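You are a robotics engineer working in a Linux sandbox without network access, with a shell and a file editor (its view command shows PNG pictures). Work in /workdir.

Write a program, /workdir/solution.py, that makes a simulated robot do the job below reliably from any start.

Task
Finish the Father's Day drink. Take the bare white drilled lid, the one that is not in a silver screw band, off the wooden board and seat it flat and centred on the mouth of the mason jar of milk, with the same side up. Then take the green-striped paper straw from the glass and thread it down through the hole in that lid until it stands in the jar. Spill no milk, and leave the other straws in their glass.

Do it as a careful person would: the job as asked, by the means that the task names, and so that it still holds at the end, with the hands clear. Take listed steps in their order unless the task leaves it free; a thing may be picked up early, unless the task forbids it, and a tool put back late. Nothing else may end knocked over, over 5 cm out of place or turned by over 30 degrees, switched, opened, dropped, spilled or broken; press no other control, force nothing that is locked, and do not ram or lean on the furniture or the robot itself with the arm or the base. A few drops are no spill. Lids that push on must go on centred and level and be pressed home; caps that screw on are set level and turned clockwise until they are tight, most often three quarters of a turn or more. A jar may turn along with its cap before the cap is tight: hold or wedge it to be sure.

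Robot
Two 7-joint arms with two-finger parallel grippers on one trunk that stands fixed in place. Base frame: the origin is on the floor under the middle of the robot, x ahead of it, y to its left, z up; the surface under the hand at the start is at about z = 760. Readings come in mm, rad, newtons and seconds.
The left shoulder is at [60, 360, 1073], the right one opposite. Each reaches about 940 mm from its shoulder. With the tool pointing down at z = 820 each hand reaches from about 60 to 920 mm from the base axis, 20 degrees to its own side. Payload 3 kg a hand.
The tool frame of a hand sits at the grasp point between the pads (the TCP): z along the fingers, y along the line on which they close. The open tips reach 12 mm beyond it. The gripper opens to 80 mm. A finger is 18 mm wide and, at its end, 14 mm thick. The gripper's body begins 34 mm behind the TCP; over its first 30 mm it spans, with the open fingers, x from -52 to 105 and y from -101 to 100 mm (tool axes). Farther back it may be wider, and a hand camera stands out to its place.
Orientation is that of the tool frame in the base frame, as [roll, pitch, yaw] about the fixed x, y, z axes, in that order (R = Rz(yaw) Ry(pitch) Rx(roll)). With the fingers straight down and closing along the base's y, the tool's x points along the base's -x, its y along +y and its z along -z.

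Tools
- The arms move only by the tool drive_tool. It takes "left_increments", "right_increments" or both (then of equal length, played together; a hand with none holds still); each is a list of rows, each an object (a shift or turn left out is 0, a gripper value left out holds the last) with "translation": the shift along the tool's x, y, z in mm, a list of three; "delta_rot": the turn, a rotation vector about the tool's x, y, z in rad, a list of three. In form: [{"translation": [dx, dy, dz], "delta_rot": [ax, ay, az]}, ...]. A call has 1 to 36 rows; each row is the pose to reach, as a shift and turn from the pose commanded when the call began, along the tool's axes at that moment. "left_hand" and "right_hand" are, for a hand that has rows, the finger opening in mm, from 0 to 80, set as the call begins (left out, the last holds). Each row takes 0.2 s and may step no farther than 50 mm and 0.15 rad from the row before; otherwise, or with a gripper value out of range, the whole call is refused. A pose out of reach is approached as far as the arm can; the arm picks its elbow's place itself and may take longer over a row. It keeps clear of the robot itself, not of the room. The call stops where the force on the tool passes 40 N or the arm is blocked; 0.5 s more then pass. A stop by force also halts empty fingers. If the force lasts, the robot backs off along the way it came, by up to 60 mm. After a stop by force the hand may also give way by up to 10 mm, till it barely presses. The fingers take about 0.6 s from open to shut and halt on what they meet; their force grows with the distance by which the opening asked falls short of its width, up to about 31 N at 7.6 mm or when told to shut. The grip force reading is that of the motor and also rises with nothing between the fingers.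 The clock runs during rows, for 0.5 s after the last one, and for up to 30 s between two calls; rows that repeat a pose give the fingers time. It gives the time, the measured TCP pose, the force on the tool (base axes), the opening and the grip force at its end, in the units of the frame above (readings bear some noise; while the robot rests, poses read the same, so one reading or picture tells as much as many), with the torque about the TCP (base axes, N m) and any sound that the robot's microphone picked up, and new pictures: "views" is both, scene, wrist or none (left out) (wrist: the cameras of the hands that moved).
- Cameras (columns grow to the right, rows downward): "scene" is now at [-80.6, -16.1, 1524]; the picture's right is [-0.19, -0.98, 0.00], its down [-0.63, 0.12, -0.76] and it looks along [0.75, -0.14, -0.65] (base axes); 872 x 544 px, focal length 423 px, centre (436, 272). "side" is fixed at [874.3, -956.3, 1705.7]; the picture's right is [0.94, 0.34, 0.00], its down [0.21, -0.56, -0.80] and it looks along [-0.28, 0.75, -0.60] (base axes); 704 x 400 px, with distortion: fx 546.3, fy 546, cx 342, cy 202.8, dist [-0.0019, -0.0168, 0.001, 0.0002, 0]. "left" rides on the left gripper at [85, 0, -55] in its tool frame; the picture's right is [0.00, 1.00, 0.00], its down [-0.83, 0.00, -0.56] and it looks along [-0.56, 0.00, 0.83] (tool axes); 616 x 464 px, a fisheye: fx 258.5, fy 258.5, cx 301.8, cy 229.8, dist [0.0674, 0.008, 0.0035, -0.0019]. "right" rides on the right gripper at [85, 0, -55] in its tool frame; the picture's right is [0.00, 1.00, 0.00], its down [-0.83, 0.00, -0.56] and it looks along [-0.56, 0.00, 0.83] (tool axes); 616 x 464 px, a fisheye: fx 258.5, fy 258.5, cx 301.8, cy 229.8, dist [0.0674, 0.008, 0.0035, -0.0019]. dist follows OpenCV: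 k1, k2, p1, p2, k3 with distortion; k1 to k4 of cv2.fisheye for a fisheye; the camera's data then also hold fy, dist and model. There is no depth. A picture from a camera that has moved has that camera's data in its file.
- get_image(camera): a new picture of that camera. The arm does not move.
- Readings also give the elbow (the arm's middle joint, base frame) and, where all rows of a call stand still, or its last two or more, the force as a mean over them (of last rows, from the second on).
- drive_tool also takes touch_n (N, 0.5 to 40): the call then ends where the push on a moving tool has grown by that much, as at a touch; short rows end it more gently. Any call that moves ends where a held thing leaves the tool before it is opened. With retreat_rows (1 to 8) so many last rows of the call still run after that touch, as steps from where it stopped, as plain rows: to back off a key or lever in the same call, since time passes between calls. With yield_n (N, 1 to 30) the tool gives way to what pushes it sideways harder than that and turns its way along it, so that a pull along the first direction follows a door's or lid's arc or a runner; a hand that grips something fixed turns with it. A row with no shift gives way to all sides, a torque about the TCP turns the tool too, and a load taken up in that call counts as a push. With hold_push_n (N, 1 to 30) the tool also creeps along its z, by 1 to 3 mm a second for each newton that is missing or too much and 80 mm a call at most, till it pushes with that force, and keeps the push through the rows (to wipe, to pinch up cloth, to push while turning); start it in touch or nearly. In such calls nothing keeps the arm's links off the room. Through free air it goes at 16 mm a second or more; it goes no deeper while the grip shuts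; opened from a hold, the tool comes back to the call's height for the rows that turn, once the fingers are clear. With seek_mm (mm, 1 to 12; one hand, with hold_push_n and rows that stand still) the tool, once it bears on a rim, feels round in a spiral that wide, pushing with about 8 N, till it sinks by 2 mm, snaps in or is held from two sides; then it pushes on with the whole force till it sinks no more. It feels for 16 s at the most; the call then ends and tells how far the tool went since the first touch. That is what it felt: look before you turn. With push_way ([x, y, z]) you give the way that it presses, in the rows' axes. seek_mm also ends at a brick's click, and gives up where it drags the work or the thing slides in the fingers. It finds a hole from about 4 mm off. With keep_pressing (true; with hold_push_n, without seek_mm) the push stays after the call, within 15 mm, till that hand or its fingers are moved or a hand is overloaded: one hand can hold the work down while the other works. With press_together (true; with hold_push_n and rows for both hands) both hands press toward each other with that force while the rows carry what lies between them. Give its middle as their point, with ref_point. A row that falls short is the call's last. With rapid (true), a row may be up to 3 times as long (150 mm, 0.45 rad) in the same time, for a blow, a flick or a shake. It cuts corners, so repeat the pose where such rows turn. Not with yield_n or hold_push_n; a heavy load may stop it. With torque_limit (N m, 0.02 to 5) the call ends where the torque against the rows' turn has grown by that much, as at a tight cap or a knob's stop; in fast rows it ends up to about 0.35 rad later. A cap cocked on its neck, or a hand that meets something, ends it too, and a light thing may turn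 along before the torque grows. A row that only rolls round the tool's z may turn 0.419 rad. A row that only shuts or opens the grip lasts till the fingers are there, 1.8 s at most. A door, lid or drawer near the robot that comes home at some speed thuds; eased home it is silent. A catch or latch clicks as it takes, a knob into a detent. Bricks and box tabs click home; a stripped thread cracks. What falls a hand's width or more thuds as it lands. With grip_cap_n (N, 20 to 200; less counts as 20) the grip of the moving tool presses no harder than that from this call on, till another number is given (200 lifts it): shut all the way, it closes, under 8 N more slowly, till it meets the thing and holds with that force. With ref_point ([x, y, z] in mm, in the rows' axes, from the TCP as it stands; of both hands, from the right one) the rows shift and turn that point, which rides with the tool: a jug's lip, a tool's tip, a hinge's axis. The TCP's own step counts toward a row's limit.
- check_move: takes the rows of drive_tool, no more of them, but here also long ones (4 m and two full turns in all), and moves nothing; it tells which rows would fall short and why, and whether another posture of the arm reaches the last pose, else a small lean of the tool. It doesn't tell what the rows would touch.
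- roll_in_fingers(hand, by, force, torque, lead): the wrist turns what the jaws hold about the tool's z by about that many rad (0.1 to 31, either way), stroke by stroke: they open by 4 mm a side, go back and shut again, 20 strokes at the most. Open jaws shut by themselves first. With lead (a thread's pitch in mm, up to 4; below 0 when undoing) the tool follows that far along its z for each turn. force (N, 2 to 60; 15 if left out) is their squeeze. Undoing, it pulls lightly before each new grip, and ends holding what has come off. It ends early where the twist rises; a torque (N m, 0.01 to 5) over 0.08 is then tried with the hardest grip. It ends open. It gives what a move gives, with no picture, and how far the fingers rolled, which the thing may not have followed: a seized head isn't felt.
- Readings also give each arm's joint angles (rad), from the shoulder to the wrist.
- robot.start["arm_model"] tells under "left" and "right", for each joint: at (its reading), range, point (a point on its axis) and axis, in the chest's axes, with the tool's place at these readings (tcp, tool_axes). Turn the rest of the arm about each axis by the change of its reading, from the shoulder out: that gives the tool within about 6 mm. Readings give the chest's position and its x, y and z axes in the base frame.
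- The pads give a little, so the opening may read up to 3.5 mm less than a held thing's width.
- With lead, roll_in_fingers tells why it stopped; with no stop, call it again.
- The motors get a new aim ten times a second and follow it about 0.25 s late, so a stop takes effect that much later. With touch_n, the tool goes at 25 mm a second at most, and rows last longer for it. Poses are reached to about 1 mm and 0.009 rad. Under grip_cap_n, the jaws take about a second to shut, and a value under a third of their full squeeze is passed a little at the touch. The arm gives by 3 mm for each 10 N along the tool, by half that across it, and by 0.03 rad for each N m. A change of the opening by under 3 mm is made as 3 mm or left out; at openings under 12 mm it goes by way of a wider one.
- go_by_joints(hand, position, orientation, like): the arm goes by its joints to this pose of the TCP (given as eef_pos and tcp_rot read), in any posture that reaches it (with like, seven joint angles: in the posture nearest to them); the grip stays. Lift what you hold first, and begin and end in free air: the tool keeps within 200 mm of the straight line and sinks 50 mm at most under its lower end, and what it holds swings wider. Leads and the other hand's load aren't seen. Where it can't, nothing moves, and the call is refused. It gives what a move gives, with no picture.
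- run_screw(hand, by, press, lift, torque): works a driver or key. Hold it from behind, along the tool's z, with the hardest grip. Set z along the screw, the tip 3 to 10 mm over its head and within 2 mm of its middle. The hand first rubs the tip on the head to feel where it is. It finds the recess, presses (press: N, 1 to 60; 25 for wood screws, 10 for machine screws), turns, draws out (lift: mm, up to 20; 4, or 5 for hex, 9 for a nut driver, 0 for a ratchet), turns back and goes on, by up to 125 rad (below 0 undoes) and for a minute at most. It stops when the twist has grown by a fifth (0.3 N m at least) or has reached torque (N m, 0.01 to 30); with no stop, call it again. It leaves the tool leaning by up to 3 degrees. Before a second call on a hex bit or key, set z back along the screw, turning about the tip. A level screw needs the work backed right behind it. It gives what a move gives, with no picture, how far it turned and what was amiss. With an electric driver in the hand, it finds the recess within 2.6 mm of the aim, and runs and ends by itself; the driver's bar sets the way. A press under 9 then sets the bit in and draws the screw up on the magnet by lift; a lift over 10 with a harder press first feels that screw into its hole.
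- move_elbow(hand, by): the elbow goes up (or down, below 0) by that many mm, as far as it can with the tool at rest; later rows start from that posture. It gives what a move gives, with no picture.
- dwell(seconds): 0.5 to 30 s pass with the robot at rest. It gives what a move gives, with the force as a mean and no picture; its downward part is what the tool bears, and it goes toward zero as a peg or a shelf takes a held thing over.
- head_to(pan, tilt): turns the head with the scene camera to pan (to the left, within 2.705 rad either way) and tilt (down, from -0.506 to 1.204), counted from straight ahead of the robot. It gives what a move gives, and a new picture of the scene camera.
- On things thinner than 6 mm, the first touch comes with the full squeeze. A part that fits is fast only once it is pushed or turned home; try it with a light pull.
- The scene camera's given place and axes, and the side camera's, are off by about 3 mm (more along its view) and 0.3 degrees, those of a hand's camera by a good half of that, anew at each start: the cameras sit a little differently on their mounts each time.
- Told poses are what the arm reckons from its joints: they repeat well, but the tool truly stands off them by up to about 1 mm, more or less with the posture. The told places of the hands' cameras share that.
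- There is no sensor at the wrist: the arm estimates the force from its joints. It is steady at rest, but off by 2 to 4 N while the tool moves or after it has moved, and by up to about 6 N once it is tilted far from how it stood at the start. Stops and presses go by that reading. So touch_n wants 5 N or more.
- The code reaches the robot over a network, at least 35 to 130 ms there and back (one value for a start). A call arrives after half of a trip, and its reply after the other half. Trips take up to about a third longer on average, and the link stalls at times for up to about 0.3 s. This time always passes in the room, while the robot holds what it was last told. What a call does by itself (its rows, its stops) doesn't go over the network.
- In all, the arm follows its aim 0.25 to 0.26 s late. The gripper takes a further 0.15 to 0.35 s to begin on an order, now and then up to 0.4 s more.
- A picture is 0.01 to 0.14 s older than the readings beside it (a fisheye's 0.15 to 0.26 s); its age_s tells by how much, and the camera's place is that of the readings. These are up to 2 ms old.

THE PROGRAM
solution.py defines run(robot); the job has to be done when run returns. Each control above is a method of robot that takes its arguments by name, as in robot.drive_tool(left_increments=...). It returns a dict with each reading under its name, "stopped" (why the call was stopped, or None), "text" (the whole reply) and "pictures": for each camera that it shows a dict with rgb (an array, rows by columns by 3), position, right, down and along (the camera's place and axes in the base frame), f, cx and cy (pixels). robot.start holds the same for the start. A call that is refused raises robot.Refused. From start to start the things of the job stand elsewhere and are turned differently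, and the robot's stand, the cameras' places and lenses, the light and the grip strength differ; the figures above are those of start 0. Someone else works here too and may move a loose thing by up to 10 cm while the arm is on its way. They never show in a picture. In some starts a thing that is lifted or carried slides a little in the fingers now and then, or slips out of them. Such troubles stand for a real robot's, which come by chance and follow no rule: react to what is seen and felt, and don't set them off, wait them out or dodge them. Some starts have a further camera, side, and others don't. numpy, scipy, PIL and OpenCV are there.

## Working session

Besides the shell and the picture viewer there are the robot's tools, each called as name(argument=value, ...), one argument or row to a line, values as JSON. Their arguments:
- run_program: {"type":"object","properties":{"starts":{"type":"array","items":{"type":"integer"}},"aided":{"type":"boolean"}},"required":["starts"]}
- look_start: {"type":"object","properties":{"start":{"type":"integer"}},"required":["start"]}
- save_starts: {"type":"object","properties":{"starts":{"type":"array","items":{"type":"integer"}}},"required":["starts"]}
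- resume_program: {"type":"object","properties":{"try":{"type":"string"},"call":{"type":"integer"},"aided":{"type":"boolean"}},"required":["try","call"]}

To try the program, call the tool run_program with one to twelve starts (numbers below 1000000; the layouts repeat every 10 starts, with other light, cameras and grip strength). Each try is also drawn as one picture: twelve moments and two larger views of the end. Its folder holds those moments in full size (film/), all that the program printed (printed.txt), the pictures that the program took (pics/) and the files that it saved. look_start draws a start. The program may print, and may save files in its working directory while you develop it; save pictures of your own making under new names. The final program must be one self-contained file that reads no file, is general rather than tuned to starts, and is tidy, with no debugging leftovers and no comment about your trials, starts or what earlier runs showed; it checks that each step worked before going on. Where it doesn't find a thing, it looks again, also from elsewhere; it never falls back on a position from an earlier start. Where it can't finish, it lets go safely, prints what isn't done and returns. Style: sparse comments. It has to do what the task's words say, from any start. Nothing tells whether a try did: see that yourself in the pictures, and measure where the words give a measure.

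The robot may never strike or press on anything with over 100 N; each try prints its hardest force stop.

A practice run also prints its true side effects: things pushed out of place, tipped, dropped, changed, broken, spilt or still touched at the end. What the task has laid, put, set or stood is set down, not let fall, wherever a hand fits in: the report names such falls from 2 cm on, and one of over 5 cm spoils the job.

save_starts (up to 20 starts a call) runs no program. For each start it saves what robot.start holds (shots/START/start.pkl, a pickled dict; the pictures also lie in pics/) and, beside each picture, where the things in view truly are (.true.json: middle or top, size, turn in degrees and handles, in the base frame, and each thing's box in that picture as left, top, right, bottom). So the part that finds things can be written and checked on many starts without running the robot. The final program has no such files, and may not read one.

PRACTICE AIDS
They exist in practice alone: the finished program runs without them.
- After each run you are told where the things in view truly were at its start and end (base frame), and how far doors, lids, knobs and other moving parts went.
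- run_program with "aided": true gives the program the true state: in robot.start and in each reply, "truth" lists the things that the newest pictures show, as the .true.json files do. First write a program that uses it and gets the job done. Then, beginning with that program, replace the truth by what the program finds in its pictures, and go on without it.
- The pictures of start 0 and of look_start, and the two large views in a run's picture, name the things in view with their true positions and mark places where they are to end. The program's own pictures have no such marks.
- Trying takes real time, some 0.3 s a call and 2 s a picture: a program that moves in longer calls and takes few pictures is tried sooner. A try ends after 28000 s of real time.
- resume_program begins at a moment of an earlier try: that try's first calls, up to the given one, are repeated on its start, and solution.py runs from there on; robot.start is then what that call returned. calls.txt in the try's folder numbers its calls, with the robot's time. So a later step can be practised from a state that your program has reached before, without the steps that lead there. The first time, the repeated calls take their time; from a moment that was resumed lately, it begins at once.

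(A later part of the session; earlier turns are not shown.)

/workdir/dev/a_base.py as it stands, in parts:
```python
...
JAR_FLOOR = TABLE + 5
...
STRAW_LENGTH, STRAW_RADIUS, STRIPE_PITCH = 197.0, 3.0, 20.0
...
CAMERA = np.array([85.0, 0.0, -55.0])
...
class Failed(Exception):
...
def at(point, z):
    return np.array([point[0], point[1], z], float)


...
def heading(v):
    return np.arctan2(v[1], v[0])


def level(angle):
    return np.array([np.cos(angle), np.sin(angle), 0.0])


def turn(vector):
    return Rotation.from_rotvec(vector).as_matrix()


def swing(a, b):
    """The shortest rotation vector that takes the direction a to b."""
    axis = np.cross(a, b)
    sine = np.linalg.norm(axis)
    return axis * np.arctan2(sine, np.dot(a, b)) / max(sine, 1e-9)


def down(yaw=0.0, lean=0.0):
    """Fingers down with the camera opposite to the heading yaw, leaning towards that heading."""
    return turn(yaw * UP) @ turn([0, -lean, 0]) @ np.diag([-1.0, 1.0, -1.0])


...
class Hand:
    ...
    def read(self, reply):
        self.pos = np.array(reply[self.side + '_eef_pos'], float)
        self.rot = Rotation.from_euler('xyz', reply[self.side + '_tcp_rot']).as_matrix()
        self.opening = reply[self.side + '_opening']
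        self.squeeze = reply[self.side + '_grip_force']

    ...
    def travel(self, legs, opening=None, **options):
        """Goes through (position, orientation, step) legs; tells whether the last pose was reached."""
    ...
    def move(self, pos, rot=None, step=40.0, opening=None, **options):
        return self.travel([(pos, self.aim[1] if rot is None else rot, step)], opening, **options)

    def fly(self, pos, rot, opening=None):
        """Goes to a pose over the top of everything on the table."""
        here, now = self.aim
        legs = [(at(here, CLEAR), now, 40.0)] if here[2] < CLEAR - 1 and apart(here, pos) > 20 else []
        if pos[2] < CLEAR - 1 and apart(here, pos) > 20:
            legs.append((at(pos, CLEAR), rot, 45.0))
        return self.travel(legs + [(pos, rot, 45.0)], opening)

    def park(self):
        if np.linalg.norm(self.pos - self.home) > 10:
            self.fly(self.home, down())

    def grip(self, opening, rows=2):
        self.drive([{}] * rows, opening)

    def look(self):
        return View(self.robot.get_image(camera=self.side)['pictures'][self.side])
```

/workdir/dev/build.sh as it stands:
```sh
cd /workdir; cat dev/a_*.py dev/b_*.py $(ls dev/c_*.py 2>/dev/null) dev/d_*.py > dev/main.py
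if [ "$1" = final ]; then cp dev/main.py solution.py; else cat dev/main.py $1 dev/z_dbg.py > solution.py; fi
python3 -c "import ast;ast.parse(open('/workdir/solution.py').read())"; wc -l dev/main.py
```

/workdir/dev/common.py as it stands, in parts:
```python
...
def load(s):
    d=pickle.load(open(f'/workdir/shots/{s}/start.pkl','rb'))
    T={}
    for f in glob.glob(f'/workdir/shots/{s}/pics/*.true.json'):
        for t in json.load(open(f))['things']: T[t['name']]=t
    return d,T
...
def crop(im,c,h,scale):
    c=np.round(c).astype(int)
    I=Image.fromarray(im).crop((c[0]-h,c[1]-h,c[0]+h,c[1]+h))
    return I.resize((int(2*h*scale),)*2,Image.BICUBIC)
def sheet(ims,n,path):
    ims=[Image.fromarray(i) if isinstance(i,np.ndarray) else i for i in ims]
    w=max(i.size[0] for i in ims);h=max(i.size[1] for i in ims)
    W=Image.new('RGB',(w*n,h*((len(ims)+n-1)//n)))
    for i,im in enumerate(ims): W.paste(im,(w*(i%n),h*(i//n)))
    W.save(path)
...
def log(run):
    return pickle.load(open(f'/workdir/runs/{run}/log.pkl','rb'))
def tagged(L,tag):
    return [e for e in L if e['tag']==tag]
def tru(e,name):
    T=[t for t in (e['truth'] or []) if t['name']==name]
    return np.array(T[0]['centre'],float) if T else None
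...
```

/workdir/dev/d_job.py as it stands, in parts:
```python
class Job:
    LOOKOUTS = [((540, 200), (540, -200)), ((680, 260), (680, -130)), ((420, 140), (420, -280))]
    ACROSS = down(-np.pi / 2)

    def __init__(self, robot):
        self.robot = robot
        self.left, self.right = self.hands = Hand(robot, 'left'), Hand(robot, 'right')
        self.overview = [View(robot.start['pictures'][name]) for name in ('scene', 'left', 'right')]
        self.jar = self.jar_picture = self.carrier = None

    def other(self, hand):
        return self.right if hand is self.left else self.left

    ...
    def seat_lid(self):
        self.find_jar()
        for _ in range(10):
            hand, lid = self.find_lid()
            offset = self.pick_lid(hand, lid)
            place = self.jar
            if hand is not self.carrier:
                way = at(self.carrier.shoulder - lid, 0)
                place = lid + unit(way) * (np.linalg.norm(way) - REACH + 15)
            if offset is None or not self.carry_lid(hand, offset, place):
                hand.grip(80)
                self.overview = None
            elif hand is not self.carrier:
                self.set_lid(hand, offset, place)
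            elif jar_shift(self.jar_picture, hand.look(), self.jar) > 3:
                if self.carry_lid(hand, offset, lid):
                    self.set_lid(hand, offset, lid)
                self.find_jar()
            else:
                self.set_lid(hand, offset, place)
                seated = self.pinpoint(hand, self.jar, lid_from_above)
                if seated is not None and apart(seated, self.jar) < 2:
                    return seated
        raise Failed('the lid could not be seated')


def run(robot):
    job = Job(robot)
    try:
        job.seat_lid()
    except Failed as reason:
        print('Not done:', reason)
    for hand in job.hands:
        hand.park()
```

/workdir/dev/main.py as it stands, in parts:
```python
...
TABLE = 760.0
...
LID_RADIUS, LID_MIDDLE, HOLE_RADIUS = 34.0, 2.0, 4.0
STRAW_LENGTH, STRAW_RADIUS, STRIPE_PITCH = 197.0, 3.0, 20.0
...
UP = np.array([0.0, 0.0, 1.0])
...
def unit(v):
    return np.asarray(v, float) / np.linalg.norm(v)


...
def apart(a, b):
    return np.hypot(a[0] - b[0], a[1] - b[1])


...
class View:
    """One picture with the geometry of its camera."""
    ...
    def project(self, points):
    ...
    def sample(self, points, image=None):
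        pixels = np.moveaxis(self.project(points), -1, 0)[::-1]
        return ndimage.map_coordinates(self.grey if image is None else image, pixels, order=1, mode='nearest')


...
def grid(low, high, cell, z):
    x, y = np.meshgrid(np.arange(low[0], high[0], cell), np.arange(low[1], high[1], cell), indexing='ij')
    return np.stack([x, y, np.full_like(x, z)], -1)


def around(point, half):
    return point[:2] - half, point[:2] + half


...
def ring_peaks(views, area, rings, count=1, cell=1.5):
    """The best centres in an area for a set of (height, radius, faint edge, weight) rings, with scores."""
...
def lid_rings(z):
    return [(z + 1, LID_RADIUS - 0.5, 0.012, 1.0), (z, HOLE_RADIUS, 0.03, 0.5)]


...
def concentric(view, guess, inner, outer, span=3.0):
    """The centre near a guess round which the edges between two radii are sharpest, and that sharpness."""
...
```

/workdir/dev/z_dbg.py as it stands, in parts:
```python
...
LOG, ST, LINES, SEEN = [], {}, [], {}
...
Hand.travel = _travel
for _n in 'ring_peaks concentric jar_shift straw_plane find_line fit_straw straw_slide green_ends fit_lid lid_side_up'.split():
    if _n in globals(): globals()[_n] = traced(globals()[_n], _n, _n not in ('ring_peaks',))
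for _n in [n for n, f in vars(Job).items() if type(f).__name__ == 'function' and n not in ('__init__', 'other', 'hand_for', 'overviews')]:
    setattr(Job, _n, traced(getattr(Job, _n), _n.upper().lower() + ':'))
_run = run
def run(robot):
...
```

View /tmp/a.png

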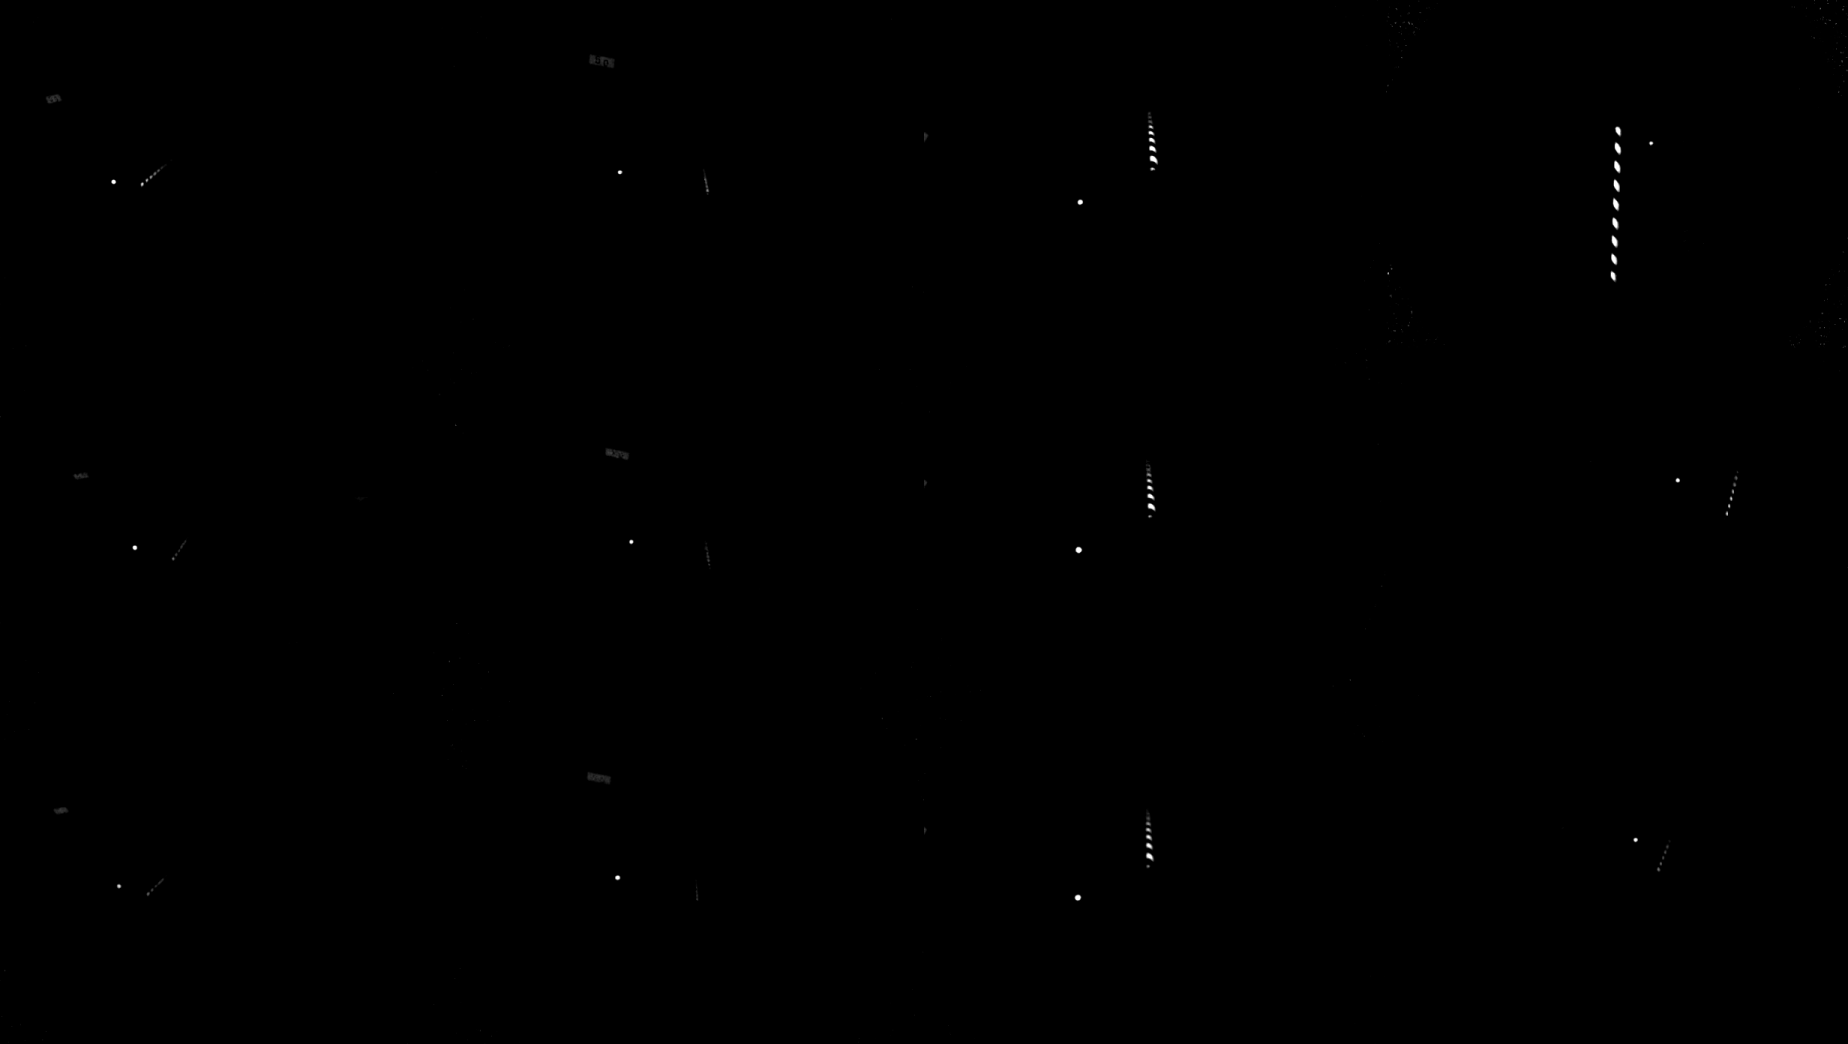

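```bash
cd /workdir; cat > dev/c_straw.py <<'E'


def green_lines(views, area):
    """Rough (end, direction, length) of the long things that are green in all views, the longest first."""
    cell, ground = 4.0, grid(*area, 4.0, TABLE)
    points = ground[:, :, None] + np.arange(0, 230, cell)[:, None] * UP
    green = np.ones(points.shape[:3], bool)
    for view in views:
        mask = cv2.dilate(cv2.GaussianBlur(view.green, (0, 0), 0.7), np.ones((7, 7), np.uint8))
        mask[[0, -1]] = mask[:, [0, -1]] = 0
        green[green] = view.sample(points[green], mask) > 0.05
    labels, count = ndimage.label(ndimage.binary_dilation(green, iterations=2))
    lines = []
    for label in range(1, count + 1):
        cloud = points[green & (labels == label)]
        if len(cloud) > 30:
            middle = cloud.mean(0)
            axis = np.linalg.svd(cloud - middle, full_matrices=False)[2][0]
            axis *= -np.sign(axis[2]) or 1
            along = (cloud - middle) @ axis
            lines.append((middle + along.min() * axis, axis, np.ptp(along)))
    return sorted((line for line in lines if line[2] > 55), key=lambda line: -line[2])


def stripes(view, point, axis, along, across):
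    """The green in a strip that faces the camera, with rows along a line; and the strip's sideways direction."""
    side = unit(np.cross(axis, point - view.eye))
    return view.sample(point + along[:, None, None] * axis + across[:, None] * side, view.green), side


def fit_straw(views, point, axis, first, last):
    """Moves a line onto the middle of the straw, using its stretch from first to last; None if it is not there."""
    along = np.arange(first, last, 1.0)
    for half in (14, 8, 6, 5):
        across = np.arange(-half, half + 0.1, 0.25)
        plane = np.linalg.svd(axis[None])[2][1:]
        rows, values = [0.02 * np.diag([1, 1, 50, 50])], [np.zeros(4)]
        for view in views:
            strip, side = stripes(view, point, axis, along, across)
            outline = np.minimum(ndimage.maximum_filter1d(strip, int(STRIPE_PITCH) + 1, axis=0) / 0.7, 1)
            width = 0.25 * outline.sum(1)
            seen = ndimage.binary_erosion((width > 2.5) & (width < 11), iterations=8)
            if seen.sum() < 20:
                continue
            normal = plane @ side
            rows.append(np.hstack([np.tile(normal, (seen.sum(), 1)), along[seen, None] * normal]))
            values.append(outline[seen] @ across / outline[seen].sum(1))
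        if len(rows) - 1 < min(len(views), 2):
            return None
        step = np.linalg.lstsq(np.vstack(rows), np.concatenate(values), rcond=None)[0]
        point, axis = point + step[:2] @ plane, unit(axis + step[2:] @ plane)
    return point, axis


def green_end(view, point, axis, inside):
    """Where the stripes stop, going along the axis from a place that lies inside them."""
    along = inside + np.arange(0, 260, 0.5)
    strip, _ = stripes(view, point, axis, along, np.arange(-3, 3.1, 0.5))
    marked = np.concatenate([[inside], along[strip.max(1) > 0.3], [np.inf]])
    end = marked[np.argmax(np.diff(marked) > 0.8 * STRIPE_PITCH)]
    cosine = abs(unit(point + end * axis - view.eye) @ axis)
    return end - STRAW_RADIUS * cosine / np.sqrt(1 - cosine ** 2)


def stripe_pattern(view, point, axis):
    strip, _ = stripes(view, point, axis, np.arange(10, 90, 0.25), np.arange(-2, 2.1, 0.5))
    return strip.mean(1)


def pattern_shift(before, after):
    """How far the stripes have slid along the axis, within half a pitch."""
    match = cv2.matchTemplate(after[None], before[None, 40:-40], cv2.TM_CCOEFF_NORMED)[0]
    return 0.25 * (match.argmax() - 40) if match.max() > 0.6 else np.inf


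def hole_from_side(view, guess):
    """The hole as an oblique view places it; only its place across that view is exact."""
    centre = ring_peaks([view], around(guess, 45), lid_rings(guess[2]), cell=1.0)[0][1]
    centre, sharpness = concentric(view, centre, HOLE_RADIUS - 1, HOLE_RADIUS + 1.5)
    return centre if sharpness > 0.1 and apart(centre, guess) < 15 else None
E
bash dev/build.sh; cat > /tmp/s.py <<'E'
import sys,time; sys.path.insert(0,'dev')
from common import *
from main import *
np.set_printoptions(precision=2,suppress=True)
az=np.radians(-157.5); ax=np.array([np.sin(.445)*np.cos(az),np.sin(.445)*np.sin(az),np.cos(.445)])
for run in ('014_start20','017_start21','017_start25'):
    L=log(run); S=tagged(L,'survey'); T=tru(S[0],'paper straw'); top=T+98.5*ax
    V=[View(e['pic']) for e in S]; t0=time.time()
    C=green_lines(V,around(np.array([850.,-200]),300)); print(run,round(time.time()-t0,2),top,-ax)
    for c in C: print('  cand',c)
    p,a,n=C[0]
    V=[View(e['pic']) for e in tagged(L,'straw70')]; t0=time.time()
    p,a=fit_straw(V,p,a,0,120); ends=[green_end(v,p,-a,-40) for v in V]
    print('  fit',p-np.median(ends)*a-top,a,np.array(ends),round(time.time()-t0,2))
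L=log('014_start20')
for h in (55,25,6):
    r,l=tagged(L,'r%d'%h)[0],tagged(L,'l%d'%h)[0]; V=[View(r['pic']),View(l['pic'])]
    pos=np.array(r['st']['right_eef_pos']); R=Rotation.from_euler('xyz',r['st']['right_tcp_rot']).as_matrix()
    t0=time.time(); p,a=fit_straw(V,pos,R[:,2],15,200); e=green_end(V[1],p,a,80)
    print(h,'tool',R.T@(p-pos),R.T@a*100,'tip',p+e*a,e,green_end(V[0],p,a,80),tru(r,'paper straw'),[hole_from_side(v,np.array([461,-98,882.])) for v in V],round(time.time()-t0,2))
    print([concentric(v,np.array([461,-98,882.]),3,5.5,5) for v in V])
E
python3 /tmp/s.py
```

```text
492 dev/main.py
014_start20 0.43 [ 812.83 -242.23  946.91] [ 0.4   0.16 -0.9 ]
  cand (array([ 809.1 , -239.27,  954.84]), array([ 0.42,  0.13, -0.9 ]), np.float64(165.00131370387615))
  cand (array([ 927.83, -425.14,  830.89]), array([ 0.75, -0.3 , -0.59]), np.float64(134.24837223448338))
  cand (array([ 637.84, -469.62,  862.93]), array([ 0.31, -0.28, -0.91]), np.float64(113.23655978474886))
  fit [ 3.26  3.94 -3.25] [ 0.4   0.13 -0.91] [-16.26 -11.92 -13.1 ] 0.04
017_start21 0.25 [ 912.83 -192.23  946.91] [ 0.4   0.16 -0.9 ]
  cand (array([ 908.48, -195.14,  949.42]), array([ 0.46,  0.12, -0.88]), np.float64(154.873987915557))
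  cand (array([1014.7 , -386.16,  827.65]), array([ 0.83, -0.22, -0.52]), np.float64(151.0186311005228))
  cand (array([ 719.87, -416.65,  851.55]), array([ 0.44, -0.54, -0.72]), np.float64(141.58053924587486))
  fit [ 4.36  0.19 -3.92] [ 0.39  0.13 -0.91] [-16.77  -7.41 -10.05] 0.03
017_start25 0.25 [ 862.83 -242.23  946.91] [ 0.4   0.16 -0.9 ]
  cand (array([ 968.05, -424.61,  827.79]), array([ 0.78, -0.33, -0.54]), np.float64(144.93792425649275))
  cand (array([ 854.95, -243.86,  950.14]), array([ 0.48,  0.14, -0.86]), np.float64(124.41306149654203))
  cand (array([ 675.72, -473.05,  857.62]), array([ 0.41, -0.26, -0.87]), np.float64(109.673470594148))Traceback (most recent call last):
  File "/tmp/s.py", line 13, in <module>
    p,a=fit_straw(V,p,a,0,120); ends=[green_end(v,p,-a,-40) for v in V]
    ^^^
TypeError: cannot unpack non-iterable NoneType object
```

```bash
cd /workdir; python3 - <<'E'
s=open('dev/c_straw.py').read()
s=s.replace('''    """Rough (end, direction, length) of the long things that are green in all views, the longest first."""''','''    """The upper end and direction of the long things that are green in all views, the longest first."""''')
s=s.replace('''            lines.append((middle + along.min() * axis, axis, np.ptp(along)))
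    return sorted((line for line in lines if line[2] > 55), key=lambda line: -line[2])''','''            seen = np.ptp(along) * max(np.linalg.norm(np.cross(axis, unit(middle - view.eye))) for view in views)
            lines.append((seen, middle + along.min() * axis, axis))
    return [(end, axis) for seen, end, axis in sorted(lines, key=lambda line: -line[0]) if seen > 55]''')
open('dev/c_straw.py','w').write(s)

s=open('dev/d_job.py').read()
s=s.replace('''        raise Failed('the lid could not be seated')
''','''        raise Failed('the lid could not be seated')

    def straw_lines(self, places):
        """Likely straws, searched from three sides round one place after another."""
        for place in places:
            self.holder = min(self.hands, key=lambda hand: apart(place, hand.shoulder))
            self.other(self.holder).park()
            views = []
            for back, aside in ((150, -140), (280, 0), (150, 140)):
                eye = at(place, TABLE + 370) + [-back, aside, 0]
                rot = down(heading(place - eye) / 2, 0.2)
                self.holder.fly(eye - rot @ CAMERA, rot, 40)
                views.append(self.holder.look())
            yield from green_lines(views, around(place, 280))

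    def find_straw(self, places):
        """The straw's upper end, its direction from there, and the orientation to grip it in."""
        for top, axis in self.straw_lines(places):
            views = []
            for roll in (-2.0, -1.0, 0.0):
                rot = self.along_straw(axis, roll)
                self.holder.fly(top - 70 * axis, rot, 26)
                views.append(self.holder.look())
            line = fit_straw(views, top, axis, 0, 130)
            if line:
                top, axis = line
                return top - np.mean([green_end(view, top, -axis, -40) for view in views]) * axis, axis
        raise Failed('the green-striped straw was not found')

    @staticmethod
    def along_straw(axis, roll=0.0):
        """Fingers along a leaning straw, turned so that they and the camera pass its neighbours."""
        return turn(swing(-UP, axis)) @ down(heading(axis) + 0.42 - np.pi - roll)

    def watch_hole(self, retreat=0.0):
        """Sets the free hand's camera low beside the jar."""
        watcher = self.other(self.holder)
        bearing = watcher.bearing(self.hole)
        rot = down(bearing, 0.9)
        pos = self.hole - (200 + retreat) * level(bearing) + 87 * UP - rot @ CAMERA
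        watcher.move(pos, rot)
        return watcher

    def grip_straw(self):
        """Pinches ever so lightly: the jaws miss small openings by a millimetre, and a hard grip crushes paper."""
        hand = self.holder
        for _ in range(45):
            hand.grip(12.5, 1)
            hand.grip(2 * STRAW_RADIUS - 0.33)
            if hand.squeeze > 0.9 and hand.opening - hand.squeeze / 4 < 5.3:
                return True
        return False

    def holds_straw(self):
        return self.holder.squeeze > 0.5 and self.holder.opening > 4.6

    def pick_straw(self, top, axis):
        hand, rot = self.holder, self.along_straw(axis)
        hand.move(top - 20 * axis, rot, step=25, opening=26)
        view = hand.look()
        line = fit_straw([view], top, axis, 0, 100)
        if not line or np.linalg.norm(line[0] - top) > 5 or abs(green_end(view, line[0], -line[1], -40)) > 10:
            return False
        if hand.move(top + self.DEPTH * axis, step=8) and self.grip_straw():
            return True
        hand.move(top - 30 * axis, step=10, opening=26)
        return False

    def sight_straw(self, watcher):
        """The held straw's tip and direction and the hole, as the two hand cameras agree on them."""
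        hand = self.holder
        views = [hand.look(), watcher.look()]
        line = fit_straw(views, hand.pos, hand.rot[:, 2], 15, 215)
        holes = [hole_from_side(view, self.hole) for view in views]
        if line is None or any(hole is None for hole in holes):
            return None
        point, axis = line
        sides = [unit(np.cross(UP, hole - view.eye)) for view, hole in zip(views, holes)]
        hole = np.linalg.solve([*sides, UP], [sides[0] @ holes[0], sides[1] @ holes[1], self.hole[2]])
        return point + (green_end(views[1], point, axis, 80) + 1) * axis, axis, hole, views[0]

    def aim_straw(self, tip, axis, target):
        """Stands the held straw upright with its tip at the target."""
        hand = self.holder
        lever = hand.rot.T @ (tip - hand.pos)
        pos, rot = hand.aim
        rot = turn(swing(axis, -UP)) @ hand.rot
        hand.move(target - rot @ lever, rot, step=15)
        for _ in range(6):
            miss = at(target - hand.pos - hand.rot @ lever, 0)
            if np.linalg.norm(miss) < 0.3 or not self.holds_straw():
                break
            hand.move(hand.aim[0] + 0.8 * miss)

    def feed_straw(self, watcher):
        """Brings the tip into the hole; gives the length that is left to go down, or None."""
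        hand = self.holder
        here, rot = hand.aim
        length = STRAW_LENGTH - self.DEPTH
        over = self.hole + (length + 45) * UP
        upright = down(watcher.bearing(self.hole) - np.pi / 2)
        out = here - 135 * rot[:, 2]
        hand.travel([(out, rot, 25), (at(out, over[2]), rot, 30), (over, upright, 40), (over - 18 * UP, upright, 18)])
        for _ in range(10):
            if not self.holds_straw():
                return None
            sight = self.sight_straw(watcher)
            if sight is None:
                return None
            tip, axis, hole, view = sight
            gap = tip[2] - hole[2]
            if apart(tip - gap * axis / axis[2], hole) > 0.45 or not 2 < gap < 14:
                if gap < 4:
                    hand.move(hand.aim[0] + 8 * UP)
                    tip = tip + 8 * UP
                self.aim_straw(tip, axis, hole + 9 * UP)
                continue
            point = hand.pos + hand.rot @ [0, 0, 0]
            before = stripe_pattern(view, hand.pos, hand.rot[:, 2])
            free = hand.move(hand.aim[0] + (gap + 4) * axis, step=3, touch_n=6)
            slide = pattern_shift(before, stripe_pattern(hand.look(), hand.pos, hand.rot[:, 2]))
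            if free and abs(slide) < 1:
                return axis * (hole[2] - 4 - JAR_FLOOR - 2)
            hand.move(hand.aim[0] - 12 * axis, step=6)
        return None

    def thread_straw(self):
        places = [np.array([x, y, TABLE]) for x, y in self.STRAW_SEARCH]
        top, axis = self.find_straw(places)
        watcher = self.other(self.holder)
        self.watch_hole(100)
        self.watch_hole()
        if not self.pick_straw(top, axis):
            raise Failed('pick')
        way = self.feed_straw(watcher)
        self.watch_hole(100)
        if way is None:
            raise Failed('feed')
        hand = self.holder
        hand.move(hand.aim[0] + way, step=5, touch_n=8)
        hand.grip(30)
        hand.move(hand.aim[0] + 60 * UP, step=15)
''')
s=s.replace('''    ACROSS = down(-np.pi / 2)
''','''    STRAW_SEARCH = [(850, -200), (600, -200), (850, 200), (600, 200)]
    ACROSS = down(-np.pi / 2)
    DEPTH = 26.0
''')
s=s.replace('self.jar = self.jar_picture = self.carrier = None','self.jar = self.jar_picture = self.hole = self.carrier = self.holder = None')
s=s.replace('''                    return seated
''','''                    self.hole = seated
                    return
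''')
s=s.replace('''        job.seat_lid()
''','''        job.seat_lid()
        job.thread_straw()
''')
open('dev/d_job.py','w').write(s)
s=open('dev/z_dbg.py').read()
s=s.replace("'ring_peaks concentric jar_shift straw_plane find_line fit_straw straw_slide green_ends fit_lid lid_side_up'","'ring_peaks concentric jar_shift green_lines fit_straw pattern_shift green_end fit_lid lid_side_up'")
s=s.replace("'hand_for', 'overviews')","'hand_for', 'overviews', 'straw_lines', 'holds_straw')")
s=s.replace("_run = run","""_gr = Hand.grip
def _grip(self, opening, rows=2):
    _gr(self, opening, rows)
    if opening < 10: LINES[-1] += ' (%.1f %.1f)' % (self.opening, self.squeeze)
Hand.grip = _grip
_run = run""")
open('dev/z_dbg.py','w').write(s)
E
bash dev/build.sh
```

```text
638 dev/main.py
```

run_program(
  starts=[25,21,2],
  aided=true,
)

```text
start 25: the program ran to its end; ended at 97 s after 47 calls; force stops 0; side effects: none; picture: runs/031_start25/film.png
truly, at the start (base frame, mm): drilled jar lid middle [600.0, 170.0, 795.0], turned -90.0 degrees; mason jar middle [512.0, -81.0, 821.0], turned 7.0 degrees; paper straw middle [902.0, -226.0, 858.0], turned -156.0 degrees; bottle cap middle [560.0, -430.0, 977.0], turned -105.0 degrees; original almond milk bottle middle [560.0, -430.0, 871.0], turned -105.0 degrees; clippers handle middle [713.0, -200.0, 765.0], turned to 20.0 degrees (shut 0.0, open 20.0); centre punch middle [716.0, -348.0, 765.0], turned -15.0 degrees; wire clippers middle [749.0, -211.0, 765.0], turned 70.0 degrees; screw band middle [703.0, 83.0, 801.0], turned -15.0 degrees; pilot-holed jar lid middle [703.0, 83.0, 796.0], turned -15.0 degrees; pine backing board middle [641.0, 240.0, 776.0], turned -90.0 degrees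; paper straw middle [903.0, -193.0, 859.0], turned 110.0 degrees; paper straw middle [937.0, -227.0, 859.0], turned -70.0 degrees; paper straw middle [938.0, -194.0, 858.0], turned 24.0 degrees
truly, at the end (base frame, mm): drilled jar lid middle [513.0, -82.0, 882.0], turned -90.0 degrees; mason jar middle [512.0, -81.0, 821.0], turned 7.0 degrees; paper straw middle [903.0, -226.0, 858.0], turned -156.0 degrees; bottle cap middle [560.0, -430.0, 977.0], turned -105.0 degrees; original almond milk bottle middle [560.0, -430.0, 871.0], turned -105.0 degrees; chalk marker middle [582.0, 531.0, 768.0], turned -86.0 degrees; tall chalkboard sticker middle [541.0, 610.0, 761.0], turned -94.0 degrees; marker cap middle [632.0, 535.0, 768.0], turned -86.0 degrees
truly, parts that move: clippers handle turns from 0 (shut) to 20 (open) degrees: 20 at the start, 20 to 20 on the way, 20 at the end; drill chuck turns from 0 (shut) to 360 (open) degrees: -0 at the start, -0 to -0 on the way, -0 at the end; drill speed switch slides from 0 (shut) to 9 (open) mm: 0 at the start, 0 to 0 on the way, 0 at the end; drill direction switch slides from -4 (shut) to 4 (open) mm: 4 at the start, 4 to 4 on the way, 4 at the end; drill trigger slides from 0 (shut) to 7 (open) mm: -0 at the start, -0 to -0 on the way, -0 at the end; kitchen scale tare button slides from 0 (shut) to 2 (open) mm: -0 at the start, -0 to -0 on the way, -0 at the end
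Not done: pick
t=97 pics=19 real=136

start 21: the program ran to its end; ended at 121 s after 67 calls; force stops 0; side effects: none; picture: runs/031_start21/film.png
truly, at the start (base frame, mm): drilled jar lid middle [650.0, 220.0, 795.0], turned -90.0 degrees; mason jar middle [604.0, -231.0, 821.0], turned -24.0 degrees; paper straw middle [952.0, -176.0, 858.0], turned -156.0 degrees; bottle cap middle [610.0, -380.0, 977.0], turned -105.0 degrees; screw band middle [753.0, 133.0, 801.0], turned -15.0 degrees; pilot-holed jar lid middle [753.0, 133.0, 796.0], turned -15.0 degrees; pine backing board middle [691.0, 290.0, 776.0], turned -90.0 degrees; original almond milk bottle middle [610.0, -380.0, 871.0], turned -105.0 degrees; drill chuck middle [853.0, 144.0, 796.0], turned to -0.0 degrees (shut 0.0, open 360.0); drill speed switch middle [915.0, 81.0, 794.0], slid to 0.0 (shut 0.0, open 9.0)
truly, at the end (base frame, mm): drilled jar lid middle [605.0, -231.0, 882.0], turned -90.0 degrees; mason jar middle [604.0, -231.0, 821.0], turned -24.0 degrees; paper straw middle [952.0, -176.0, 858.0], turned -156.0 degrees; paper straw middle [953.0, -143.0, 859.0], turned 110.0 degrees; paper straw middle [987.0, -177.0, 859.0], turned -70.0 degrees; paper straw middle [988.0, -144.0, 858.0], turned 24.0 degrees; straw glass middle [970.0, -160.0, 813.0], turned -90.0 degrees; wire clippers middle [799.0, -161.0, 765.0], turned 70.0 degrees; clippers handle middle [763.0, -150.0, 765.0], turned to 20.0 degrees (shut 0.0, open 20.0); centre punch middle [766.0, -298.0, 765.0], turned -15.0 degrees; bottle cap middle [610.0, -380.0, 977.0], turned -105.0 degrees; drill speed switch middle [915.0, 81.0, 794.0], slid to 0.0 (shut 0.0, open 9.0); kitchen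 scale middle [850.0, -465.0, 769.0], turned -90.0 degrees; original almond milk bottle middle [610.0, -380.0, 871.0], turned -105.0 degrees; spare battery pack middle [1070.0, -472.0, 813.0], turned -90.0 degrees; battery charger middle [1070.0, -445.0, 783.0], turned -90.0 degrees
truly, parts that move: drill chuck turns from 0 (shut) to 360 (open) degrees: -0 at the start, -0 to -0 on the way, -0 at the end; drill speed switch slides from 0 (shut) to 9 (open) mm: 0 at the start, 0 to 0 on the way, 0 at the end; clippers handle turns from 0 (shut) to 20 (open) degrees: 20 at the start, 20 to 20 on the way, 20 at the end; kitchen scale tare button slides from 0 (shut) to 2 (open) mm: -0 at the start, -0 to -0 on the way, -0 at the end; drill trigger slides from 0 (shut) to 7 (open) mm: -0 at the start, -0 to -0 on the way, -0 at the end; drill direction switch slides from -4 (shut) to 4 (open) mm: 4 at the start, 4 to 4 on the way, 4 at the end
Not done: pick
t=121 pics=25 real=190

start 2: the program ran to its end; ended at 91 s after 47 calls; force stops 0; side effects: none; picture: runs/031_start2/film.png
truly, at the start (base frame, mm): drilled jar lid middle [550.0, 220.0, 795.0], turned -90.0 degrees; mason jar middle [466.0, -124.0, 821.0], turned 103.0 degrees; paper straw middle [852.0, -176.0, 858.0], turned -156.0 degrees; bottle cap middle [510.0, -380.0, 977.0], turned -105.0 degrees; original almond milk bottle middle [510.0, -380.0, 871.0], turned -105.0 degrees; screw band middle [653.0, 133.0, 801.0], turned -15.0 degrees; pilot-holed jar lid middle [653.0, 133.0, 796.0], turned -15.0 degrees; drill chuck middle [753.0, 144.0, 796.0], turned to -0.0 degrees (shut 0.0, open 360.0); pine backing board middle [591.0, 290.0, 776.0], turned -90.0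 degrees; drill speed switch middle [815.0, 81.0, 794.0], slid to 0.0 (shut 0.0, open 9.0); drill trigger middle [842.0, 156.0, 795.0], slid to -0.0 (shut 0.0, open 7.0); centre punch middle [666.0, -298.0, 765.0], turned -15.0 degrees; cordless drill middle [868.0, 155.0, 794.0], turned 153.0 degrees; clippers handle middle [663.0, -150.0, 765.0], turned to 20.0 degrees (shut 0.0, open 20.0); wire clippers middle [699.0, -161.0, 765.0], turned 70.0 degrees; battery pack middle [916.0, 238.0, 794.0], turned 153.0 degrees
truly, at the end (base frame, mm): drilled jar lid middle [465.0, -124.0, 882.0], turned -90.0 degrees; mason jar middle [466.0, -124.0, 821.0], turned 103.0 degrees; paper straw middle [853.0, -175.0, 858.0], turned -156.0 degrees; bottle cap middle [510.0, -380.0, 977.0], turned -105.0 degrees; original almond milk bottle middle [510.0, -380.0, 871.0], turned -105.0 degrees; chalk marker middle [532.0, 581.0, 768.0], turned -86.0 degrees; pine backing board middle [591.0, 290.0, 776.0], turned -90.0 degrees; marker cap middle [582.0, 585.0, 768.0], turned -86.0 degrees; kitchen scale tare button middle [664.0, -520.0, 779.0], slid to -0.0 (shut 0.0, open 2.0)
truly, parts that move: drill chuck turns from 0 (shut) to 360 (open) degrees: -0 at the start, -0 to -0 on the way, -0 at the end; drill speed switch slides from 0 (shut) to 9 (open) mm: 0 at the start, 0 to 0 on the way, 0 at the end; drill trigger slides from 0 (shut) to 7 (open) mm: -0 at the start, -0 to -0 on the way, -0 at the end; clippers handle turns from 0 (shut) to 20 (open) degrees: 20 at the start, 20 to 20 on the way, 20 at the end; kitchen scale tare button slides from 0 (shut) to 2 (open) mm: -0 at the start, -0 to -0 on the way, -0 at the end; drill direction switch slides from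 -4 (shut) to 4 (open) mm: 4 at the start, 4 to 4 on the way, 4 at the end
Not done: pick
t=91 pics=19 real=145
```

```bash
cd /workdir; for s in 25 21 2; do sed -n '/seat_lid/,$p' runs/031_start$s/trace.txt | cut -c1-210; echo; done
```

```text
  55.8 seat_lid: () -> None  Tlid=[513.0, -82.0, 882.0]/0
  66.7 green_lines ((v12,v13,v14),([ 570. -480.],[1130.   80.])) -> (([ 861.8 -242.7  943.5],[ 0.424  0.139 -0.895])) 
  74.9 fit_straw ((v15,v16,v17),[ 861.8 -242.7  943.5],[ 0.424  0.139 -0.895],0,130) -> ([ 859.9 -240.1  943. ],[ 0.403  0.144 -0.904])  Tstraw=[902.0, -226.0, 858.0]/25
  74.9 green_end (v15,[ 859.9 -240.1  943. ],[-0.403 -0.144  0.904],-40) -> -0.13 
  74.9 green_end (v16,[ 859.9 -240.1  943. ],[-0.403 -0.144  0.904],-40) -> -12.72 
  74.9 green_end (v17,[ 859.9 -240.1  943. ],[-0.403 -0.144  0.904],-40) -> -14.53 
  74.9 find_straw: (,([ 850. -200.  760.],[ 600. -200.  760.],[850. 200. 760.],[600. 200. 760.])) -> ([ 863.6 -238.8  934.7],[ 0.403  0.144 -0.904])  Tstraw=[902.0, -226.0, 858.0]/25
  79.9 watch_hole: (,100) -> left 
  81.4 watch_hole: () -> left 
  83.5 fit_straw ((v18),[ 863.6 -238.8  934.7],[ 0.403  0.144 -0.904],0,100) -> ([ 863.1 -238.2  934.6],[ 0.408  0.139 -0.902])  Tstraw=[902.0, -226.0, 858.0]/25
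  83.5 green_end (v18,[ 863.1 -238.2  934.6],[-0.408 -0.139  0.902],-40) -> 2.99 
  85.7   short right [ 874.1 -235.1  911.3] at [ 874.3 -235.   914. ] F [-0.8, 1.5, 4.0] call 44
  87.8 pick_straw: (,[ 863.6 -238.8  934.7],[ 0.403  0.144 -0.904]) -> False  Tstraw=[903.0, -226.0, 858.0]/26

  97.1 seat_lid: () -> None  Tlid=[605.0, -231.0, 882.0]/0
 104.3 green_lines ((v18,v19,v20),([ 570. -480.],[1130.   80.])) -> (([ 913.1 -193.8  945.2],[ 0.414  0.12  -0.902])) 
 111.4   short right [ 884.1 -202.2 1008.4] at [ 884.3 -201.6 1008.3] F [-0.9, 0.8, 0.0] call 58
 111.4 fit_straw ((v21,v22,v23),[ 913.1 -193.8  945.2],[ 0.414  0.12  -0.902],0,130) -> ([ 911.2 -190.9  944.7],[ 0.397  0.136 -0.908])  Tstraw=[952.0, -176.0, 858.0]/25
 111.4 green_end (v21,[ 911.2 -190.9  944.7],[-0.397 -0.136  0.908],-40) -> -2.86 
 111.4 green_end (v22,[ 911.2 -190.9  944.7],[-0.397 -0.136  0.908],-40) -> -11.73 
 111.4 green_end (v23,[ 911.2 -190.9  944.7],[-0.397 -0.136  0.908],-40) -> -14.81 
 111.4 find_straw: (,([ 850. -200.  760.],[ 600. -200.  760.],[850. 200. 760.],[600. 200. 760.])) -> ([ 915.1 -189.5  935.8],[ 0.397  0.136 -0.908])  Tstraw=[952.0, -176.0, 858.0]/25
 115.6 watch_hole: (,100) -> left 
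 116.4   short left [ 534.7 -155.5 1001.4] at [ 474.4  -91.1 1000.7] F [-0.7, -2.1, 2.9] call 61
 116.4 watch_hole: () -> left 
 117.1   short right [ 907.1 -192.3  953.9] at [ 884.3 -201.9 1008.5] F [-1.5, 0.2, -0.1] call 62
 117.1 fit_straw ((v24),[ 915.1 -189.5  935.8],[ 0.397  0.136 -0.908],0,100) -> ([ 914.5 -188.9  935.6],[ 0.397  0.136 -0.908])  Tstraw=[952.0, -176.0, 858.0]/25
 117.1 green_end (v24,[ 914.5 -188.9  935.6],[-0.397 -0.136  0.908],-40) -> -4.81 
 118.4   short right [ 925.4 -186.   912.2] at [ 890.3 -198.2  993.6] F [-1.3, -0.2, 0.7] call 64
 119.2   short right [ 903.2 -193.6  963. ] at [ 891.4 -197.5  989.6] F [-1.4, 0.4, 0.4] call 65
 119.2 pick_straw: (,[ 915.1 -189.5  935.8],[ 0.397  0.136 -0.908]) -> False  Tstraw=[952.0, -176.0, 858.0]/25
 119.9   short left [ 430.  420. 1140.] at [ 474.5  -90.6 1004.6] F [0.6, -1.2, 2.5] call 66
 120.7   short right [ 430. -420. 1140.] at [ 891.  -197.5  996.4] F [-1.7, -1.0, 0.3] call 67

  54.1 seat_lid: () -> None  Tlid=[465.0, -124.0, 882.0]/0
  58.6   short left [ 430.  420. 1140.] at [ 433.4  420.2 1141.8] F [1.1, -0.1, 0.2] call 27
  64.5 green_lines ((v12,v13,v14),([ 570. -480.],[1130.   80.])) -> (([ 813.  -190.2  947.2],[ 0.41   0.134 -0.902])) 
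  71.3 fit_straw ((v15,v16,v17),[ 813.  -190.2  947.2],[ 0.41   0.134 -0.902],0,130) -> ([ 813.6 -189.5  947.6],[ 0.398  0.136 -0.907])  Tstraw=[852.0, -176.0, 858.0]/25
  71.3 green_end (v15,[ 813.6 -189.5  947.6],[-0.398 -0.136  0.907],-40) -> -7.01 
  71.3 green_end (v16,[ 813.6 -189.5  947.6],[-0.398 -0.136  0.907],-40) -> -14.83 
  71.3 green_end (v17,[ 813.6 -189.5  947.6],[-0.398 -0.136  0.907],-40) -> -14.89 
  71.3 find_straw: (,([ 850. -200.  760.],[ 600. -200.  760.],[850. 200. 760.],[600. 200. 760.])) -> ([ 818.4 -187.9  936.5],[ 0.398  0.136 -0.907])  Tstraw=[852.0, -176.0, 858.0]/25
  75.5 watch_hole: (,100) -> left 
  77.2 watch_hole: () -> left 
  78.5 fit_straw ((v18),[ 818.4 -187.9  936.5],[ 0.398  0.136 -0.907],0,100) -> ([ 818.9 -188.5  936.6],[ 0.398  0.135 -0.907])  Tstraw=[852.0, -176.0, 858.0]/25
  78.5 green_end (v18,[ 818.9 -188.5  936.6],[-0.398 -0.135  0.907],-40) -> 5.63 
  80.5   short right [ 828.8 -184.3  912.9] at [ 829.  -184.3  917.6] F [-0.6, -1.1, 4.4] call 44
  82.5   short right [ 806.5 -191.9  963.7] at [ 806.2 -191.2  959.6] F [1.3, -0.7, -1.1] call 45
  82.5 pick_straw: (,[ 818.4 -187.9  936.5],[ 0.398  0.136 -0.907]) -> False  Tstraw=[853.0, -175.0, 858.0]/26
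```

```bash
cd /workdir; cat > /tmp/s.py <<'E'
import sys; sys.path.insert(0,'dev')
from common import *
from main import *
ims=[]
for run,top in (('031_start25',[862.8,-242.2,946.9]),('031_start2',[812.8,-192.2,946.9])):
    L=log(run)
    for e in L[15:19]:
        c=project(e['pic'],np.array(top)); im=np.array(crop(e['pic']['rgb'],c,50,3)); cv2.circle(im,(150,150),2,(255,0,255),-1); ims.append(label(im,e['tag']))
sheet(ims,4,'/tmp/a.png')
L=log('031_start21')
for e in L[18:]: print(e['tag'],e['st']['right_eef_pos'],e['st']['right_joint angles'],e['st']['right_elbow'])
d,T=load(0); print([j['range'] for j in d['arm_model']['right']['joints']] if 'joints' in d['arm_model']['right'] else d['arm_model']['right'].keys())
E
python3 /tmp/s.py; ls runs/031_start21/film; python3 -c "
from PIL import Image; import glob
f=sorted(glob.glob('/workdir/runs/031_start21/film/*'))[-1]; a=Image.open('/tmp/a.png'); b=Image.open(f); b=b.resize((int(b.size[0]*600/b.size[1]),600)); W=Image.new('RGB',(1200+b.size[0],600)); W.paste(a,(0,0)); W.paste(b,(1200,0)); W.save('/tmp/a.png')"
```

```text
straw_lines [787.4, -305.1, 1092.1] [0.677, 0.604, -0.834, 1.408, 0.56, 1.155, -0.59] [274.0, -266.9, 1302.0]
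straw_lines [663.9, -200.0, 1092.1] [1.358, 0.274, -1.168, 1.913, 0.257, 0.937, 0.093] [159.2, -262.0, 1367.9]
straw_lines [788.1, -93.9, 1092.4] [0.859, 0.869, -0.894, 1.007, 0.538, 1.342, 0.527] [288.1, -194.0, 1238.0]
find_straw [883.8, -202.1, 1008.7] [0.639, 0.958, -0.768, 1.124, 0.829, 0.873, 0.272] [329.1, -231.1, 1206.1]
find_straw [883.9, -202.2, 1008.5] [0.689, 1.011, -0.885, 1.112, 0.951, 0.918, 1.239] [328.0, -220.9, 1197.1]
find_straw [884.3, -201.6, 1008.3] [0.808, 1.227, -1.285, 1.086, 1.363, 1.103, 2.072] [328.0, -194.1, 1158.1]
pick_straw [884.3, -201.9, 1008.5] [0.808, 1.225, -1.281, 1.086, 1.361, 1.101, 2.072] [328.0, -194.1, 1158.1]
dict_keys(['at', 'range', 'point', 'axis', 'slides', 'tcp', 'tool_axes'])
00_0s.png
01_12s.png
02_20s.png
03_36s.png
04_50s.png
05_60s.png
06_66s.png
07_76s.png
08_92s.png
09_103s.png
10_109s.png
11_121s.png
```

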